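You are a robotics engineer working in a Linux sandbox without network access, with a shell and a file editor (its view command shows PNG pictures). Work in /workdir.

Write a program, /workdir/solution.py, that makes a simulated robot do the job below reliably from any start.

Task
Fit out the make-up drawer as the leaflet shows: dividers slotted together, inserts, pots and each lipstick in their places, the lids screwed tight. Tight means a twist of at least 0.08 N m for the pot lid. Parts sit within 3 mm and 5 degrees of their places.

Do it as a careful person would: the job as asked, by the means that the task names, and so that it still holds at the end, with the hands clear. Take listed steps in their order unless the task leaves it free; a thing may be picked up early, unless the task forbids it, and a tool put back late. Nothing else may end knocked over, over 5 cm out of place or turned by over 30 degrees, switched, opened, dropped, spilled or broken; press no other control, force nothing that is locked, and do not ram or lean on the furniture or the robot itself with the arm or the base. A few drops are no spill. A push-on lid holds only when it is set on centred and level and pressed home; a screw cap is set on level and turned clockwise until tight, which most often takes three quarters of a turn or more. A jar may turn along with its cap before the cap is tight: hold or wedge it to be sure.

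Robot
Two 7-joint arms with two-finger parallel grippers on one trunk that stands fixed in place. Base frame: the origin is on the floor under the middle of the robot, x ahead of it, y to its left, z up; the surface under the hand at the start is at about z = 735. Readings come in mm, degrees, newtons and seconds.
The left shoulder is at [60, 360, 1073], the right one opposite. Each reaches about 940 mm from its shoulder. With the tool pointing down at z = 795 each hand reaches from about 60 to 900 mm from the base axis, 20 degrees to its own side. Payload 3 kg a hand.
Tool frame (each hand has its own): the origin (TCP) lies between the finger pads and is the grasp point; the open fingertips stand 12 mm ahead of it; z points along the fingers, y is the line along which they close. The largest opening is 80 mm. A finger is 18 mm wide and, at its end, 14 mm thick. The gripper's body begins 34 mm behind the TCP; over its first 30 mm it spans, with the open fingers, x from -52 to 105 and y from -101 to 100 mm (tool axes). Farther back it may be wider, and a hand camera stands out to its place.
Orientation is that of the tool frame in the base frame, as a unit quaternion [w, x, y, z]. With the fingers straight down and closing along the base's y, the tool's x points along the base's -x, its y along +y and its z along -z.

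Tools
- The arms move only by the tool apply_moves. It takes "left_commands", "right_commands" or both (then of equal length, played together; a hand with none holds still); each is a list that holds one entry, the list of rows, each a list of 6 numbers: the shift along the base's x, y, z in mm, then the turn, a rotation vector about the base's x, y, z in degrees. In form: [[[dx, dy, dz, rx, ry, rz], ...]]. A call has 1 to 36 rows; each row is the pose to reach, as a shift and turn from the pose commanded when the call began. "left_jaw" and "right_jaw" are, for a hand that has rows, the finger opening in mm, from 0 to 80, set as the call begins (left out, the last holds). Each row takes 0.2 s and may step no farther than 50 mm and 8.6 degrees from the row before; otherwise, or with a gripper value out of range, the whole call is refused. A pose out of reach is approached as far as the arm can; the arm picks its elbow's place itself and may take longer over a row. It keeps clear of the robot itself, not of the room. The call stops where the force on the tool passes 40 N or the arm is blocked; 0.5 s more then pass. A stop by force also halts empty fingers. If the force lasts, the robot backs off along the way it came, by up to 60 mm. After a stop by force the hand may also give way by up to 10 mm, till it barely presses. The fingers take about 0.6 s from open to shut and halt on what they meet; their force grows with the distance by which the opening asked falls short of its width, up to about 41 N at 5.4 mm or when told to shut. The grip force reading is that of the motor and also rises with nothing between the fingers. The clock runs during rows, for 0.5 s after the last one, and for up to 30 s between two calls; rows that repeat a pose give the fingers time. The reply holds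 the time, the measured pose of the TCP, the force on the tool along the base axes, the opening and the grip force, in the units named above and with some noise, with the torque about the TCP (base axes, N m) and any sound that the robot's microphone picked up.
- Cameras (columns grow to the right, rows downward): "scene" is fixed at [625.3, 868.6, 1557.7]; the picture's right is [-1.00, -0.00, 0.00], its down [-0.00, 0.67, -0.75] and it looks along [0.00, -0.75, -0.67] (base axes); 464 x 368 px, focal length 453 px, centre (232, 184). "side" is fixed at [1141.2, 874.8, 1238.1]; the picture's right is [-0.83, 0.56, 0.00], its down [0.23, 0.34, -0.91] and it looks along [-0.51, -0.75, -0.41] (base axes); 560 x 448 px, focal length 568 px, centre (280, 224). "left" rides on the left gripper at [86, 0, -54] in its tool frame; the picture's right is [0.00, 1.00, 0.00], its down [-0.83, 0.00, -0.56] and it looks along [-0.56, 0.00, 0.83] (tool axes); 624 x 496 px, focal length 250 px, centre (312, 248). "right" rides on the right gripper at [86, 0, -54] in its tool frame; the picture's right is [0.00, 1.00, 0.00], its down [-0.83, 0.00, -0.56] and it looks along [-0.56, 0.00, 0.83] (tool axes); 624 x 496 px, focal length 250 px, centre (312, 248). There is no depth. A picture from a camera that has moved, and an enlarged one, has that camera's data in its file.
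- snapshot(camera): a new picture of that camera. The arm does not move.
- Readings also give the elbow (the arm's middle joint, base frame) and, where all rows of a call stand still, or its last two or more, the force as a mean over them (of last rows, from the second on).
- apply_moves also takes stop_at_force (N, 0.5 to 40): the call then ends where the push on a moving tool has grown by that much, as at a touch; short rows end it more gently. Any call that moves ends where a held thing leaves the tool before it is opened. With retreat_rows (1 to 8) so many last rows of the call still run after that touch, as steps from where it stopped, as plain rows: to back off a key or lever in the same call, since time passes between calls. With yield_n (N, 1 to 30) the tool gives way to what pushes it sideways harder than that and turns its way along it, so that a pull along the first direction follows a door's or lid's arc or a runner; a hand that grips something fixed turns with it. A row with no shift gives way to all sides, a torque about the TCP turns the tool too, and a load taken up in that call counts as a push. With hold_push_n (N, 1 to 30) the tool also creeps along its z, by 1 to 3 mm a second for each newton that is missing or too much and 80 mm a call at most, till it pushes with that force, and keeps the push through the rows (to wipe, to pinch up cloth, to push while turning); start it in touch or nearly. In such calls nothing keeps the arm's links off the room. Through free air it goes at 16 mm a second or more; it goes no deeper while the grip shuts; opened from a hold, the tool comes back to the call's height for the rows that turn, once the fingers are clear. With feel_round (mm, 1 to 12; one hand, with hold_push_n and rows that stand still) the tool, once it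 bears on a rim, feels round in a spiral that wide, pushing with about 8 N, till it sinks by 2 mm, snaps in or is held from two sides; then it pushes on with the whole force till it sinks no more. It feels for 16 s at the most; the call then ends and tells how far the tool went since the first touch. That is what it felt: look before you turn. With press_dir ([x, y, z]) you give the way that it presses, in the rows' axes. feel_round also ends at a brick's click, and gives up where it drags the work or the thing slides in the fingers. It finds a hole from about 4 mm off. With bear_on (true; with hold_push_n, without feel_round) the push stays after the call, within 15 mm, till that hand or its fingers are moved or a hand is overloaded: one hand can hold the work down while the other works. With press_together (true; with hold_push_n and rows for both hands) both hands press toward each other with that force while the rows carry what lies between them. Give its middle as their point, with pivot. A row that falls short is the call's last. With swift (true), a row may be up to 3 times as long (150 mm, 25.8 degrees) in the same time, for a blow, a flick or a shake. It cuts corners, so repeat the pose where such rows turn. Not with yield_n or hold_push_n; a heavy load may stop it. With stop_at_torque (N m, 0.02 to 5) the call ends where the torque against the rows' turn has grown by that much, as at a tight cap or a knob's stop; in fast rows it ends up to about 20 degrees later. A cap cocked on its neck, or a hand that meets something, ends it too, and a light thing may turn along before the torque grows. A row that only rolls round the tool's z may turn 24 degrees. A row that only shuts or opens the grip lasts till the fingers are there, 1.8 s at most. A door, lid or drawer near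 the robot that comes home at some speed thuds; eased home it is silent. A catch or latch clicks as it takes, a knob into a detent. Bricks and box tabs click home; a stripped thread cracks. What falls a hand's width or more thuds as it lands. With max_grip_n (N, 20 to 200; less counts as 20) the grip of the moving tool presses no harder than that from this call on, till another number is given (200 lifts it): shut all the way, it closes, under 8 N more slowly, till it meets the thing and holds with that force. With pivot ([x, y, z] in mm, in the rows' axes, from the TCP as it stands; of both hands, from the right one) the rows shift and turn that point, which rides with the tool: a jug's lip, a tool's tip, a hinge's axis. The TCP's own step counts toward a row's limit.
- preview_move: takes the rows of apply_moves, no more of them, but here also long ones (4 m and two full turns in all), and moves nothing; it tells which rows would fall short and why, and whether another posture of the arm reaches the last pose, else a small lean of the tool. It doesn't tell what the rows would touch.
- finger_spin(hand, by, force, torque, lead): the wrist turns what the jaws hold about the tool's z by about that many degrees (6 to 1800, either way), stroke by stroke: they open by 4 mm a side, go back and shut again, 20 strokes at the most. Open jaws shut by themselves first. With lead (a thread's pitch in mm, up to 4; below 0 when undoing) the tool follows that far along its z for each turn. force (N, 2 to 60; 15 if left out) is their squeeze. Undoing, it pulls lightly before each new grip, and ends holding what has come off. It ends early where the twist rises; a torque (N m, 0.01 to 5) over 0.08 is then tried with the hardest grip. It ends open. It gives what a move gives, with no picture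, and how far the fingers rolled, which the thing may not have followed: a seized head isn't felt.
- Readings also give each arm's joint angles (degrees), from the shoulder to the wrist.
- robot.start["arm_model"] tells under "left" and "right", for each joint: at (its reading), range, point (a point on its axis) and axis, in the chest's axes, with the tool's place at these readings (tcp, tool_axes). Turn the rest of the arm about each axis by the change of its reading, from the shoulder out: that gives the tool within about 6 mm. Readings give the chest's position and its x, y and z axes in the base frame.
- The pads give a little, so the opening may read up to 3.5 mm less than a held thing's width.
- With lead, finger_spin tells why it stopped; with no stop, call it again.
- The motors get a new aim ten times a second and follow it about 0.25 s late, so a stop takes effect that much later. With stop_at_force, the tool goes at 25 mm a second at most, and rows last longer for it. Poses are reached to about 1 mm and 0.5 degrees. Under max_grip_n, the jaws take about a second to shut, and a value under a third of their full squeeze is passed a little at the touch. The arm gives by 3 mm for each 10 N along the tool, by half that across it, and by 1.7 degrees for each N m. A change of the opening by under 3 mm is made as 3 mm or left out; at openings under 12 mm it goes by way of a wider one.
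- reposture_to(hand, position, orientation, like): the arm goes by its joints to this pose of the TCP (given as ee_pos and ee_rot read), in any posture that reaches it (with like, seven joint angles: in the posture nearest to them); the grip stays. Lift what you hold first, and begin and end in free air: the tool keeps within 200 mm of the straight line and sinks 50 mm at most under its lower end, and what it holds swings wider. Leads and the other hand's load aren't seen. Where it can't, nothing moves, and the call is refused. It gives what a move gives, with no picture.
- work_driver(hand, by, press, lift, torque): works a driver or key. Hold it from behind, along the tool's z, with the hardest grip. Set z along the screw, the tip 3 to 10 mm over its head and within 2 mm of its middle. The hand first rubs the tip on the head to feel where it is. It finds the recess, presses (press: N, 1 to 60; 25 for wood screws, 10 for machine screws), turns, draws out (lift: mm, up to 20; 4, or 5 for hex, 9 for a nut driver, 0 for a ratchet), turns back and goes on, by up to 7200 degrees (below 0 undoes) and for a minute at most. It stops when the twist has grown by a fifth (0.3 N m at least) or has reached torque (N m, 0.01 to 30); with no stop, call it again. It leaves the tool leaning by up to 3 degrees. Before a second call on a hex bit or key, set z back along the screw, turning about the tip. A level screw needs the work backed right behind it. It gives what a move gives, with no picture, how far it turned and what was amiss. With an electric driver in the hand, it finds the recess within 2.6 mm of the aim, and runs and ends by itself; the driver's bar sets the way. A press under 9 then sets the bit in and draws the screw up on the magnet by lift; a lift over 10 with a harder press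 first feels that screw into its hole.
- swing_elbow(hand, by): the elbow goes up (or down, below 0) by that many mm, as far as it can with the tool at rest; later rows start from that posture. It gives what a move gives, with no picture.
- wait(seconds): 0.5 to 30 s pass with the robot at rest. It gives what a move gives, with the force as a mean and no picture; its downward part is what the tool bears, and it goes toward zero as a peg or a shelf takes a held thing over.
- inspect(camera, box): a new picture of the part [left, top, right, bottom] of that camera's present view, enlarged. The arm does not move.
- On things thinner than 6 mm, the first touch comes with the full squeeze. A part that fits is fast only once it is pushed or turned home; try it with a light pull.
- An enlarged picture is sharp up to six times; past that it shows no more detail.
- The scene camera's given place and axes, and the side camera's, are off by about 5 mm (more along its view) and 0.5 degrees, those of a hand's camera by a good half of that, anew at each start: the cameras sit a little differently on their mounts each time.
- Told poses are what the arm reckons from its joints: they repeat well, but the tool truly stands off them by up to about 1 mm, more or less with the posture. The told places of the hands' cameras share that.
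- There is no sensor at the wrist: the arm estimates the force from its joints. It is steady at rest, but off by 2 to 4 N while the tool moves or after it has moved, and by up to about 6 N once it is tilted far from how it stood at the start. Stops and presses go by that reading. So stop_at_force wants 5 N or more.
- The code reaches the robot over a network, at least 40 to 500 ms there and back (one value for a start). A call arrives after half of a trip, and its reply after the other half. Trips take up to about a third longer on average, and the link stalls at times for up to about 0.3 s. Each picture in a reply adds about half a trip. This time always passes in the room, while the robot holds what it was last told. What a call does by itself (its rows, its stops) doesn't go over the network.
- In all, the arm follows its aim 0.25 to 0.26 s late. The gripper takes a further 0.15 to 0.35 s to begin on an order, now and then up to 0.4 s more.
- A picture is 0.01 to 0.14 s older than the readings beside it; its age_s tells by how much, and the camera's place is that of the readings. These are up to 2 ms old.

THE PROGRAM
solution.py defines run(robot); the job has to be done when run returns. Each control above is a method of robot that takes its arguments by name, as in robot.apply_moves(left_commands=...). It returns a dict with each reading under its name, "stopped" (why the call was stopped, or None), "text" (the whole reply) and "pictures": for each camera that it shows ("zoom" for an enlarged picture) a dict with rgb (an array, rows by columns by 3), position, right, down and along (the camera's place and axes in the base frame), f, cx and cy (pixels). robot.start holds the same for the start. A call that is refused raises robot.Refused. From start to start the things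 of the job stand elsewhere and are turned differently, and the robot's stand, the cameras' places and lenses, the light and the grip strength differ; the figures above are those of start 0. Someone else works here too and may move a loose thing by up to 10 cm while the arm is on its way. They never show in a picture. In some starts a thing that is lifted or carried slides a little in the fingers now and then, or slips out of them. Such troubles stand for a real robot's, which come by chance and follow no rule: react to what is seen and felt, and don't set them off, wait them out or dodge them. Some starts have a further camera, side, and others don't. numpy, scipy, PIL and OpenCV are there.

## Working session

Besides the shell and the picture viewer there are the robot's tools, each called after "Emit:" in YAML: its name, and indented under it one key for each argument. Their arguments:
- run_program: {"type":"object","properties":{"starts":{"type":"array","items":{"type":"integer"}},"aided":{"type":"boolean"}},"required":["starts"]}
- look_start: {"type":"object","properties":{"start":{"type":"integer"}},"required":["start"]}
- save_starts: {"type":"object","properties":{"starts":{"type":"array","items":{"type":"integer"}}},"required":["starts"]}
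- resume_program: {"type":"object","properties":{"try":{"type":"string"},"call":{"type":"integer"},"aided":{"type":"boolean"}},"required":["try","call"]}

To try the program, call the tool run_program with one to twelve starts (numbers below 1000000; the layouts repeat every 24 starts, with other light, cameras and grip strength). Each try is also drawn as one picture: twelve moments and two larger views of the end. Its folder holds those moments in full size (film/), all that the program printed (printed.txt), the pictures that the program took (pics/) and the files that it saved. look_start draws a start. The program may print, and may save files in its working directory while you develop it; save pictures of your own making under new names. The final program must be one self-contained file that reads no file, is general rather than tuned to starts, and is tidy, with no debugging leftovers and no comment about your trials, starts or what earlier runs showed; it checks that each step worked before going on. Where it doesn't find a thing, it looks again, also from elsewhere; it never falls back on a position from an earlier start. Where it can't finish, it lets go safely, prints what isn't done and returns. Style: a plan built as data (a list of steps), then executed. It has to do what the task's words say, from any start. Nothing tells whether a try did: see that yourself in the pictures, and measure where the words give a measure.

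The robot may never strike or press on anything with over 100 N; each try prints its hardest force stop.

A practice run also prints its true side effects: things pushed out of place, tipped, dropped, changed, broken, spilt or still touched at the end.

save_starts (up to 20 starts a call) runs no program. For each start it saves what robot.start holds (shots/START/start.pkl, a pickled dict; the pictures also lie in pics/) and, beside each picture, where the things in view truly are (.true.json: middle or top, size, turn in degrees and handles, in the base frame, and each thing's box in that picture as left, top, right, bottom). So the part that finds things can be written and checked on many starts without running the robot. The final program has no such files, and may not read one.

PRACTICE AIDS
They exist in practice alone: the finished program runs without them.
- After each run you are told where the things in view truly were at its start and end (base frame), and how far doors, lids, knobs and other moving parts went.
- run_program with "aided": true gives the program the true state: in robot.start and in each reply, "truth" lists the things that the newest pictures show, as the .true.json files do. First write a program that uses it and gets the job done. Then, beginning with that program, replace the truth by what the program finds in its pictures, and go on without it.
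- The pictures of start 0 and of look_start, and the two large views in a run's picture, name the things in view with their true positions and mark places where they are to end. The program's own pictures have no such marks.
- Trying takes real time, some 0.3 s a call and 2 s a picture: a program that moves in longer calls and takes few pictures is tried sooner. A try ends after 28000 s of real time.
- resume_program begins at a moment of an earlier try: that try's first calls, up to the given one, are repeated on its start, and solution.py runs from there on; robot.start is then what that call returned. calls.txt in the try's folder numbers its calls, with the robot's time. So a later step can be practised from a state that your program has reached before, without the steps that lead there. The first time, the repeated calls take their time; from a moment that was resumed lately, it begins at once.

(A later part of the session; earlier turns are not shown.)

View /workdir/tmp/a.png

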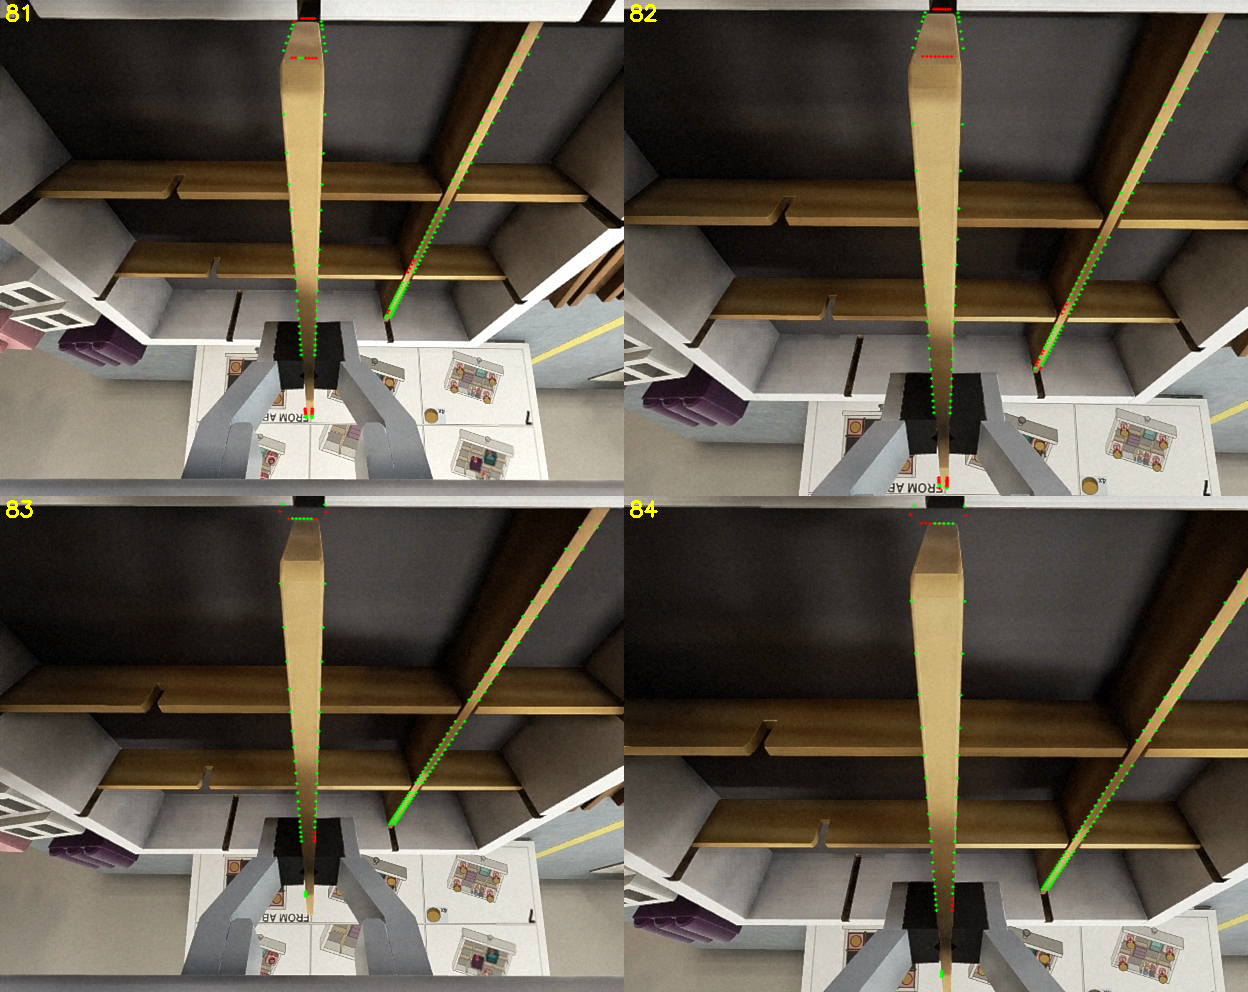

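```bash
cd /workdir; ls; wc -l src/*; cat src/0_head.py src/a_geom.py src/b_shapes.py
```

```text
dev.py
dims.py
exp.py
explib.py
fitlib.py
m1.py
m2.py
mk.py
mkres.py
mont.py
ortho.py
pics
rep.sh
runs
shots
show.py
solution.py
src
start0
sub.py
t1.py
t10.py
t11.py
t12.py
t13.py
t14.py
t15.py
t16.py
t2.py
t20.py
t21.py
t22.py
t23.py
t24.py
t24b.py
t25.py
t26.py
t27.py
t28.py
t29.py
t3.py
t30.py
t31.py
t32.py
t33.py
t34.py
t35.py
t36.py
t37.py
t38.py
t39.py
t4.py
t40.py
t5.py
t6.py
t7.py
t8.py
t9.py
tmp
truth.py
x_a.py
x_b.py
x_c.py
x_d.py
x_dev.py
x_div.py
x_drop.py
x_e.py
x_f.py
x_g.py
x_h.py
x_i.py
x_run.py
x_slip.py
x_survey.py
x_t.py
    38 src/0_head.py
   220 src/a_geom.py
   183 src/b_shapes.py
   206 src/c_vision.py
   102 src/d_detect.py
   147 src/d_locate.py
   162 src/e_arm.py
   328 src/f_scene.py
   324 src/g_handle.py
   110 src/g_pass.py
   315 src/h_job.py
    54 src/i_plan.py
  2189 total
"""Fit out the make-up drawer: dividers, inserts, lipsticks, pots and lids, in the leaflet's order.

Lengths are in mm, angles in degrees, forces in newtons. Poses are 4 x 4 matrices in the base frame.
The drawer's frame lies under the middle of its floor, x to the right and y to the back as seen from the knob.
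"""
import copy
import heapq
import itertools
from collections import namedtuple
from contextlib import suppress
from functools import cached_property, lru_cache

import cv2
import numpy as np
from numpy.linalg import inv, norm
from scipy import ndimage
from scipy.optimize import least_squares
from scipy.spatial.transform import Rotation

TABLE = 735.0
HIGH = TABLE + 315
FLOOR, RIM, PANEL = 6.0, 52.3, 68.5
DIVIDER_HEIGHT, POT_HEIGHT = 28.0, 36.0
GRID = FLOOR + DIVIDER_HEIGHT
LID_HEIGHT, LID_RESTING, LID_SEATED, THREAD = 15.0, 30.7, 26.1, 1.9
RACK_FLOOR, RACK_RIBS, RACK_SLOTS = 10.0, 18.5, (-70, -35, 0, 35, 70)
FINGERTIP = 12.3
MOUNT_SIGMA = np.array([3, 3, 6, 0.35, 0.35, 0.35])

# Hue with its leeway, then the ranges of saturation and value, all after white balance.
COLOURS = {
    'pink': ((353, 24), (0.12, 0.6), (0.3, 2)), 'teal': ((183, 16), (0.25, 2), (0.05, 2)),
    'purple': ((305, 30), (0.22, 2), (0, 0.55)), 'pale': ((50, 90), (-1, 0.18), (0.68, 2)),
    'red': ((356, 10), (0.55, 2), (0.15, 2)), 'orange': ((20, 9), (0.55, 2), (0.3, 2)),
    'blue': ((223, 14), (0.45, 2), (0.1, 2)), 'black': ((0, 400), (-1, 0.55), (-1, 0.24)),
    'gold': ((45, 13), (0.33, 2), (0.2, 2)), 'wood': ((32, 14), (0.4, 2), (0.05, 2)),
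    'lit wood': ((37, 11), (0.18, 0.7), (0.58, 2)),
}
# ---------------------------------------------------------------- geometry

def frame(x=0.0, y=0.0, z=0.0, yaw=0.0):
    """An upright pose as a 4 x 4 matrix."""
    c, s = np.cos(np.radians(yaw)), np.sin(np.radians(yaw))
    return np.array([[c, -s, 0, x], [s, c, 0, y], [0, 0, 1, z], [0, 0, 0, 1.0]])


def twist(v):
    """The pose for a shift v[:3] and a rotation vector v[3:]."""
    pose = np.eye(4)
    pose[:3, :3] = Rotation.from_rotvec(v[3:], degrees=True).as_matrix()
    pose[:3, 3] = v[:3]
    return pose


def untwist(pose):
    return np.r_[pose[:3, 3], Rotation.from_matrix(pose[:3, :3]).as_rotvec(degrees=True)]


def apply(pose, points):
    return np.asarray(points, float) @ pose[:3, :3].T + pose[:3, 3]


def raised(pose, dz):
    return frame(z=dz) @ pose


def at_height(pose, z):
    return raised(pose, z - pose[2, 3])


def wrap(angle, period=360.0):
    return (angle + period / 2) % period - period / 2


def bearing(v):
    return np.degrees(np.arctan2(v[1], v[0]))


def yaw_of(pose):
    return bearing(pose[:, 0])


def tilt_of(pose):
    return np.degrees(np.arccos(np.clip(pose[2, 2], -1, 1)))


def levelled(pose, z):
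    return frame(pose[0, 3], pose[1, 3], z, yaw_of(pose))


def apart(a, b):
    """Distance over the ground between two poses."""
    return norm(a[:2, 3] - b[:2, 3])


def nearest_twin(pose, like, period):
    """Of the turns of a pose that look alike, the one nearest to another pose."""
    turn = yaw_of(inv(pose) @ like)
    return pose @ frame(yaw=turn - wrap(turn, period) if period else turn)


def tool_pose(x, y, z, heading, pitch=0.0):
    """Fingers down, the camera looking along the heading; pitch swings the fingertips that way."""
    return frame(x, y, z, heading) @ twist([0, 0, 0, 0, 180 - pitch, 0])


def heading_of(tool):
    return bearing(tool[:, 1]) - 90


def pitch_of(tool):
    return np.degrees(np.arctan2(-tool[2, 0], -tool[2, 2]))


# The turns that bring each side of a box to the top.
FACES = [twist([0, 0, 0, *turn]) for turn in ((0, 0, 0), (180, 0, 0), (90, 0, 0), (-90, 0, 0), (0, 90, 0), (0, -90, 0))]


def rectangle(x0, x1, y0, y1):
    return np.array([[x0, y0], [x1, y0], [x1, y1], [x0, y1]], float)


def square(half, x=0.0, y=0.0):
    return rectangle(x - half, x + half, y - half, y + half)


def disc(radius, sides=16):
    a = np.arange(sides) * 2 * np.pi / sides
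    return radius * np.c_[np.cos(a), np.sin(a)]


def outline_normals(polygon):
    d = np.roll(polygon, -1, 0) - polygon
    return np.c_[d[:, 1], -d[:, 0]] / (norm(d, axis=1, keepdims=True) + 1e-9)


def gap(a, b):
    """Clearance between two convex polygons, below zero where they overlap."""
    axes = np.vstack([outline_normals(a), outline_normals(b)])
    pa, pb = a @ axes.T, b @ axes.T
    return np.maximum(pa.min(0) - pb.max(0), pb.min(0) - pa.max(0)).max()


def hull(points):
    return cv2.convexHull(np.asarray(points, np.float32)[:, :2].copy())[:, 0].astype(float)


class Solid:
    """A convex prism: a counter-clockwise outline between two heights."""

    def __init__(self, outline, z0, z1):
        n = outline_normals(outline)
        self.planes = np.vstack([np.c_[n, np.zeros(len(n)), (n * outline).sum(1)], [0, 0, 1, z1], [0, 0, -1, -z0]])
        self.corners = np.vstack([np.c_[outline, np.full(len(outline), z)] for z in (z0, z1)])

    def moved(self, pose):
        other = copy.copy(self)
        normals = self.planes[:, :3] @ pose[:3, :3].T
        other.planes, other.corners = np.c_[normals, self.planes[:, 3] + normals @ pose[:3, 3]], apply(pose, self.corners)
        return other

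    def depth(self, points):
        """How far inside each point lies, below zero outside."""
        return (self.planes[:, 3] - points @ self.planes[:, :3].T).min(-1)

    def front(self, points, eye, grow=0.0):
        """The share of the way from each point to the eye at which it last leaves the solid, zero if it misses it."""
        room = self.planes[:, 3] + grow - points @ self.planes[:, :3].T
        rate = (eye - points) @ self.planes[:, :3].T
        t = room / np.where(abs(rate) < 1e-9, 1e-9, rate)
        enter = np.where(rate <= -1e-9, t, 0).max(1)
        leave = np.where(rate > -1e-9, t, 1).min(1)
        return leave * (enter < leave)


def ring(outline, z):
    corners = np.c_[outline, np.full(len(outline), z)]
    return list(zip(corners, np.roll(corners, -1, 0)))


def posts(outline, z0, z1):
    return [((x, y, z0), (x, y, z1)) for x, y in outline]


def rounded(outline, z0, z1, radius):
    """The solid and the edges of a prism whose edges are rounded off. Each edge comes with its bulge."""
    normals = np.c_[outline_normals(outline), np.zeros(len(outline))]
    mitres = (normals + np.roll(normals, 1, 0)) / (1 + (normals * np.roll(normals, 1, 0)).sum(1, keepdims=True))
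    core, edges = outline - radius * mitres[:, :2], []
    for z, out, up in ((z0 + radius, 0.71, -0.71), (z1 - radius, 0.42, 0.91)):
        for (a, b), bulge in zip(ring(core, z), (normals * out + [0, 0, up]) * radius):
            edges.append((a + bulge, b + bulge, bulge))
    if len(outline) == 4:
        edges += [(a + bulge, b + bulge, bulge)
                  for (a, b), bulge in zip(posts(core, z0 + radius, z1 - radius), mitres * radius * 0.707)]
    return Solid(outline - 0.3 * radius * mitres[:, :2], z0, z1 - 0.3 * radius), edges


class Shape:
    """A body: its solids, and points along the edges that a camera can see on it. plain leaves out the finest edges."""

    def __init__(self, solids, edges=(), step=2.0):
        self.solids = solids
        self.corners = np.vstack([s.corners for s in solids])
        self.size, self.middle = np.ptp(self.corners, axis=0), (self.corners.min(0) + self.corners.max(0)) / 2
        samples = []
        for edge in edges:
            a, b, bulge = np.array((*edge, (0, 0, 0))[:3], float)
            length = norm(b - a)
            count, trim = max(1, int(length / step)), min(1.0 / length, 0.2)
            shares = trim + (1 - 2 * trim) * (np.arange(count) + 0.5) / count
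            samples += [(a + share * (b - a), (b - a) / length, bulge) for share in shares]
        self.points, self.tangents, self.bulges = np.reshape(samples, (-1, 3, 3)).transpose(1, 0, 2)
        self.plain = self

    @cached_property
    def skin(self):
        """Points spread over the body's surface, and the area that each stands for as seen along each axis."""
        counts = np.maximum(2, np.rint(self.size / ((self.size.prod() / self.size).sum() / 130) ** 0.5)).astype(int)
        points, areas = [], []
        for axis in np.eye(3):
            ticks = [((np.arange(count) + 0.5) / count - 0.5) * size for size, count in zip(self.size, counts)]
            for foot in itertools.product(*[[0] if along else tick for tick, along in zip(ticks, axis)]):
                line = self.middle + foot + np.linspace(-0.5, 0.5, 60)[:, None] * axis * self.size
                inside = line[self.depth(np.eye(4), line) > -0.01]
                points += [*inside[:1], *inside[-1:]]
                areas += [axis * (self.size / counts).prod() / (self.size / counts)] * (len(points) - len(areas))
        return np.array(points), np.array(areas)

    def plus(self, other, pose):
        """This shape with another one set into it."""
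        both = Shape(self.solids + [s.moved(pose) for s in other.solids])
        both.points = np.vstack([self.points, apply(pose, other.points)])
        both.tangents = np.vstack([self.tangents, other.tangents @ pose[:3, :3].T])
        both.bulges = np.vstack([self.bulges, other.bulges @ pose[:3, :3].T])
        return both

    def seen_from(self, pose, eye):
        """Where the edge points appear: a rounded edge that forms the outline is seen where the view grazes it."""
        side = np.cross(self.tangents, self.points - apply(inv(pose), eye))
        side /= norm(side, axis=1, keepdims=True)
        lean, radius = (side * self.bulges).sum(1, keepdims=True), norm(self.bulges, axis=1, keepdims=True)
        grazed = (abs(lean) > 0.707 * radius) | (radius > 3)
        return apply(pose, self.points + grazed * (np.sign(lean) * radius * side - self.bulges))

    def hides(self, pose, points, eye, grow):
        back = inv(pose)
        points, eye = apply(back, points), apply(back, eye)
        return np.any([s.front(points, eye, grow) > 0 for s in self.solids], axis=0)

    def depth(self, pose, points):
        points = apply(inv(pose), points)
        return np.max([s.depth(points) for s in self.solids], axis=0)

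    def footprint(self, pose):
        return hull(apply(pose, self.corners))


# ---------------------------------------------------------------- the things (origins under their middles)

def drawer_shape():
    inner, outer, panel = rectangle(-126, 126, -94, 94), rectangle(-138, 138, -106, 106), rectangle(-148, 148, -120, -106)
    edges = ring(inner, FLOOR) + ring(inner, RIM) + ring(outer, RIM)[1:] + ring(panel, PANEL)
    grooves = [frame(x, 94 * s, 0, 90 * s) for x in (-64, 0, 64) for s in (-1, 1)]
    grooves += [frame(126 * s, y, 0, 90 - 90 * s) for y in (-32, 32) for s in (-1, 1)]
    for groove in grooves:
        sides = posts([(0, -2.35), (0, 2.35)], FLOOR, RIM) + ring(rectangle(0, 4.2, -2.35, 2.35), RIM)[:3]
        edges += [apply(groove, side) for side in sides]
    walls = [rectangle(-138, -126, -106, 106), rectangle(126, 138, -106, 106),
             rectangle(-126, 126, 94, 106), rectangle(-126, 126, -106, -94)]
    solids = [Solid(w, 0, RIM - 0.01) for w in walls] + [Solid(panel, 0, PANEL), Solid(inner, 0, FLOOR),
                                                         Solid(rectangle(-12, 12, -148, -120), 22, 46)]
    return Shape(solids, edges, 4.0)


def divider_shape(half, notches, pose):
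    """A plate with notches half way down from its upper edge, turned to a pose."""
    ends = [-half] + [x + s * 2.25 for x in notches for s in (-1, 1)] + [half]
    lines = [((1.2 - half, 0), (half - 1.2, 0))] + [((x, 1.2), (x, 14)) for x in (-half, half)]
    lines += [((x - 2.25, 13.5), (x + 2.25, 13.5)) for x in notches]
    corners, solids = [(-half, 1.2), (half, 1.2)], [Solid(rectangle(-half, half, -2, 2), 0, 13.5)]
    for x0, x1 in zip(ends[::2], ends[1::2]):
        lines += [((x0 + 1.2, 28), (x1 - 1.2, 28)), ((x0, 14), (x0, 26)), ((x1, 14), (x1, 26))]
        corners += [(x0 + 1.2, 28), (x1 - 1.2, 28), (x0, 26.6), (x1, 26.6)]
        solids.append(Solid(rectangle(x0, x1, -2, 2), 13, DIVIDER_HEIGHT))
    edges = [((x0, y, z0), (x1, y, z1)) for (x0, z0), (x1, z1) in lines for y in (-2, 2)]
    tips = [((x, y, z), (x, y + 0.3, z)) for x, z in corners for y in np.arange(-1.2, 1.1, 0.3)]
    shape, plain = (Shape([s.moved(pose) for s in solids], apply(pose, lines), 4.0) for lines in (edges + tips, edges))
    shape.plain = plain
    return shape


def rack_shape():
    base = rectangle(-65, 65, -84.5, 84.5)
    ribs = [rectangle(-65, 65, y - 8.4, y + 8.4) for y in RACK_SLOTS]
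    edges = ring(base, 0) + ring(base, RACK_FLOOR) + [e for rib in ribs for e in ring(rib, RACK_RIBS)]
    return Shape([Solid(base, 0, RACK_FLOOR)] + [Solid(rib, 0, RACK_RIBS) for rib in ribs], edges, 4.0)


def stand_shape():
    low, high = rectangle(-28.3, 28.3, -28.3, 0), rectangle(-28.3, 28.3, 0, 28.3)
    edges = ring(square(28.3), 0.3) + ring(high, 39.7) + [e for k, e in enumerate(ring(low, 32.8)) if k != 2]
    edges += posts(low[:2], 0, 33) + posts(high[2:], 0, 40)
    for x, y in itertools.product((-13.5, 13.5), repeat=2):
        edges += ring(square(9.15, x, y), 40 if y > 0 else 33)
    return Shape([Solid(low, 0, 32.8), Solid(high, 0, 39.7)], edges)


def caddy_shape():
    edges = ring(square(28.3), 0.3) + ring(square(28.3), 37.4) + ring(square(25.5), 37.4) + posts(square(27.8), 0, 38)
    return Shape([Solid(square(27.8), 0, 37.4)], edges)


def pad_shape():
    body, edges = rounded(square(28.5), 0, 32.2, 1.5)
    solids, angles = [body], np.linspace(0.3, np.pi - 0.3, 7)
    for y, side in itertools.product((-18.4, 0, 18.4), (-1, 1)):
        for x, radius in ((27.5, 7.2), (25.5, 9.2)):
            arc = [(side * x, y + radius * np.cos(a), 32 + radius * np.sin(a)) for a in angles]
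            edges += zip(arc, arc[1:])
        edges.append(((-25.5, y + 9.2 * side, 32), (25.5, y + 9.2 * side, 32), (0, 9.2 * side, 0)))
    solids += [Solid(disc(9.2, 12), -25.5, 25.5).moved(twist([0, y, 32, 0, 90, 0])) for y in (-18.4, 0, 18.4)]
    return Shape(solids, edges)


def pot_shape():
    edges = ring(square(27.1), 0.3) + ring(square(26.9), 25.3) + posts(square(26.9), 0, 25)
    edges += ring(disc(13.4, 36), POT_HEIGHT) + ring(disc(16.1, 36), 26)
    return Shape([Solid(square(26.9), 0, 25.3), Solid(disc(16), 0, POT_HEIGHT)], edges)


def lipstick_shape():
    (base, base_edges), (cap, cap_edges) = rounded(square(8.5), 0, 18, 1.3), rounded(square(8.45), 18, 50, 1.3)
    return Shape([base, cap], base_edges[:4] + base_edges[8:] + cap_edges, 1.5)


def lid_shape():
    edges = ring(disc(19.85, 48), 0.2) + ring(disc(17.5, 48), 0.2) + ring(disc(19.1, 48), 14.6)
    return Shape([Solid(disc(19.8), 0, 13.6), Solid(disc(19), 0, 14.6)], edges)


def leaflet_shape():
    """A board that leans back by 30 degrees, its origin under the middle of its lower edge."""
    face = np.array([(-211, 0, 2), (211, 0, 2), (211, 152, 265), (-211, 152, 265)], float)
    board = Solid(rectangle(-211, 211, 0, 155), 0, 265)
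    board.planes = np.vstack([board.planes, [0, -0.866, 0.5, 1]])
    return Shape([board], list(zip(face, np.roll(face, -1, 0))), 8.0)


@lru_cache
def hand_shape(opening, whole=False):
    """The gripper in its tool frame, as it blocks its camera's view, or whole, with the camera and the wrist."""
    solids = [Solid(rectangle(-22, 22, -101, 101), -110, -34)]
    for s in (-1, 1):
        for y0, y1, z0, z1 in ((0, 14.5, -10, 12), (5, 21, -20, -10), (11, 27, -34, -20)):
            solids.append(Solid(rectangle(-10, 10, *sorted((s * (opening / 2 + y0), s * (opening / 2 + y1)))), z0, z1))
    if whole:
        solids += [Solid(rectangle(-54, 108, -27, 27), -130, -44), Solid(disc(85, 12), -290, -130)]
    return Shape(solids)


@lru_cache
def hand_points(opening):
    """Points on the skin of the gripper, its camera and the wrist, in the tool frame."""
    half = opening / 2
    finger = [(x, s * (half + y), z) for s in (-1, 1) for x in (-9, -3, 3, 9)
              for y, z in ((0, 12), (7, 12), (14, 12), (14.5, 4), (14.5, -8), (21, -18), (27, -26))]
    body = itertools.product((-19, -6, 6, 19), np.linspace(-101, 101, 21), (-34, -100))
    profile = ((94, -48), (76, -59), (106, -64), (-28, -44.5), (-40, -44.5), (-52, -44.5))
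    camera = [(x, y, z) for y in (-22, -11, 0, 11, 22) for x, z in profile]
    wrist = [(x, y, z) for x, y in disc(85, 12) for z in (-130, -180, -230)]
    return np.array(finger + list(body) + camera + wrist, float)


def lattice(x, y):
    return np.array(list(itertools.product(x, y)), float)


def blob(colour, inside, outside, heights):
    """Marks of a body that has one colour within a radius and not beyond another."""
    core = np.vstack([disc(inside * k / 3, 4 * k) for k in (1, 2, 3)])
    return [(colour, z, core, 1 / len(heights)) for z in heights] + [(colour, heights[0], disc(outside), -1)]


def leaflet_marks():
    """Pale paper around three rows of three drawings."""
    marks = [('pale', z, lattice(range(-195, 200, 15), [0.577 * z]), 0.25) for z in (12, 86)]
    for z in (47, 123, 199):
        paper, drawings = lattice((-200, -190, -76, -60, 60, 76, 190, 200), [0.577 * z]), lattice((-136, 0, 136), (-8, 8))
        marks += [('pale', z, paper, 0.2), ('pale', z, drawings + [0, 0.577 * z], -0.36)]
    return marks


def rack_marks():
    comb = [(x, y) for y in RACK_SLOTS for x in range(-120, 121, 12) if abs(x) < 90 or y > 0]
    around = [(x, y) for x in (-112, 112) for y in RACK_SLOTS[:3]] + list(lattice(range(-60, 61, 30), (-105, 105)))
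    return [('wood', z, np.array(comb, float), 1 / 2) for z in (34, 22)] + [('wood', 34, np.array(around, float), -0.7)]


def stand_marks():
    bars = [(a, b) for a in (-25.5, 0, 25.5) for b in range(-24, 25, 6)]
    return [('pale', 36, np.array(bars + [(b, a) for a, b in bars]), 1.3), ('pale', 36, square(13.5), -0.4),
            ('pale', 36, disc(46), -1)]


def lipstick_marks(colour):
    return blob(colour, 5, 16, (46, 35, 24)) + [('gold', 6, disc(7, 8), 0.4)]


# period: the turn after which a thing looks the same, 0 if it is round.
# marks: (colour, height, points, weight) that tell it from its surroundings when it stands on the table.
# hold: the width and height of the part to grip from above, how deep to grip it, at which headings, how far off its middle.
# box: the size of the block at its foot that can be gripped from any other side.
# coats: the colours that it shows however it lies, on what share of its skin, between which heights.
Kind = namedtuple('Kind', 'name shape period marks hold box coats', defaults=(None,) * 4)
Hold = namedtuple('Hold', 'width top depths headings offsets', defaults=((0,),))
Coat = namedtuple('Coat', 'colour share low high', defaults=(0.8, 0, 99))
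ENDS, SQUARE, DIAGONAL, ANY = (0, 180), range(0, 360, 90), range(45, 360, 90), range(0, 360, 45)
BEECH = (Coat('lit wood', 0.55), Coat('wood', 0.45))
DRAWER = Kind('drawer', drawer_shape(), 360)
LEAFLET = Kind('leaflet', leaflet_shape(), 360, leaflet_marks())
RACK = Kind('rack', rack_shape(), 360, rack_marks())
LONG = Kind('long divider', divider_shape(129.5, (-64, 0, 64), np.eye(4)), 180, None,
            Hold(4, 28, (17, 10), ENDS, (45,)), (259, 4, 28), BEECH)
SHORT = Kind('short divider', divider_shape(97.5, (-32, 32), twist([0, 0, DIVIDER_HEIGHT, 180, 0, 0])), 180, None,
             Hold(4, 28, (17, 10), ENDS, (12,)), (195, 4, 28), BEECH)
CADDY = Kind('pin caddy', caddy_shape(), 90, blob('teal', 26, 44, (36, 22)),
             Hold(57, 38, (18, 8), SQUARE), (57, 57, 38), (Coat('teal'),))
PAD = Kind('ring pad', pad_shape(), 180, blob('purple', 25, 44, (32, 20)),
           Hold(57, 36, (20, 7), SQUARE), (57, 57, 32), (Coat('purple'),))
STAND = Kind('lipstick stand', stand_shape(), 360, stand_marks(),
             Hold(57, 36, (18, 7), SQUARE), (57, 57, 33), (Coat('pale', 0.45),))
POT = Kind('pot', pot_shape(), 90, blob('pink', 24, 43, (25, 14)),
           Hold(33, 36, (8.5,), DIAGONAL), (55, 55, 26), (Coat('pink'),))
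LID = Kind('lid', lid_shape(), 0, blob('gold', 17, 27, (14,)),
           Hold(40, 15, (12.5, 9), ANY, (5, -5)), (40, 40, 15), (Coat('gold', 0.7),))
RED, ORANGE, BLACK, BLUE = (Kind(f'{colour} lipstick', lipstick_shape(), 90, lipstick_marks(colour), Hold(16, 50, (19, 13), SQUARE),
                                 (17, 17, 50), (Coat(colour, 0.7, 18), Coat('gold', 0.35, 0, 18)))
                            for colour in ('red', 'orange', 'black', 'blue'))
DIVIDERS = (LONG, SHORT)
STOCK = ((POT, 4), (CADDY, 1), (PAD, 1), (STAND, 1), (RED, 1), (ORANGE, 1), (BLUE, 1), (BLACK, 1), (LID, 4))
```

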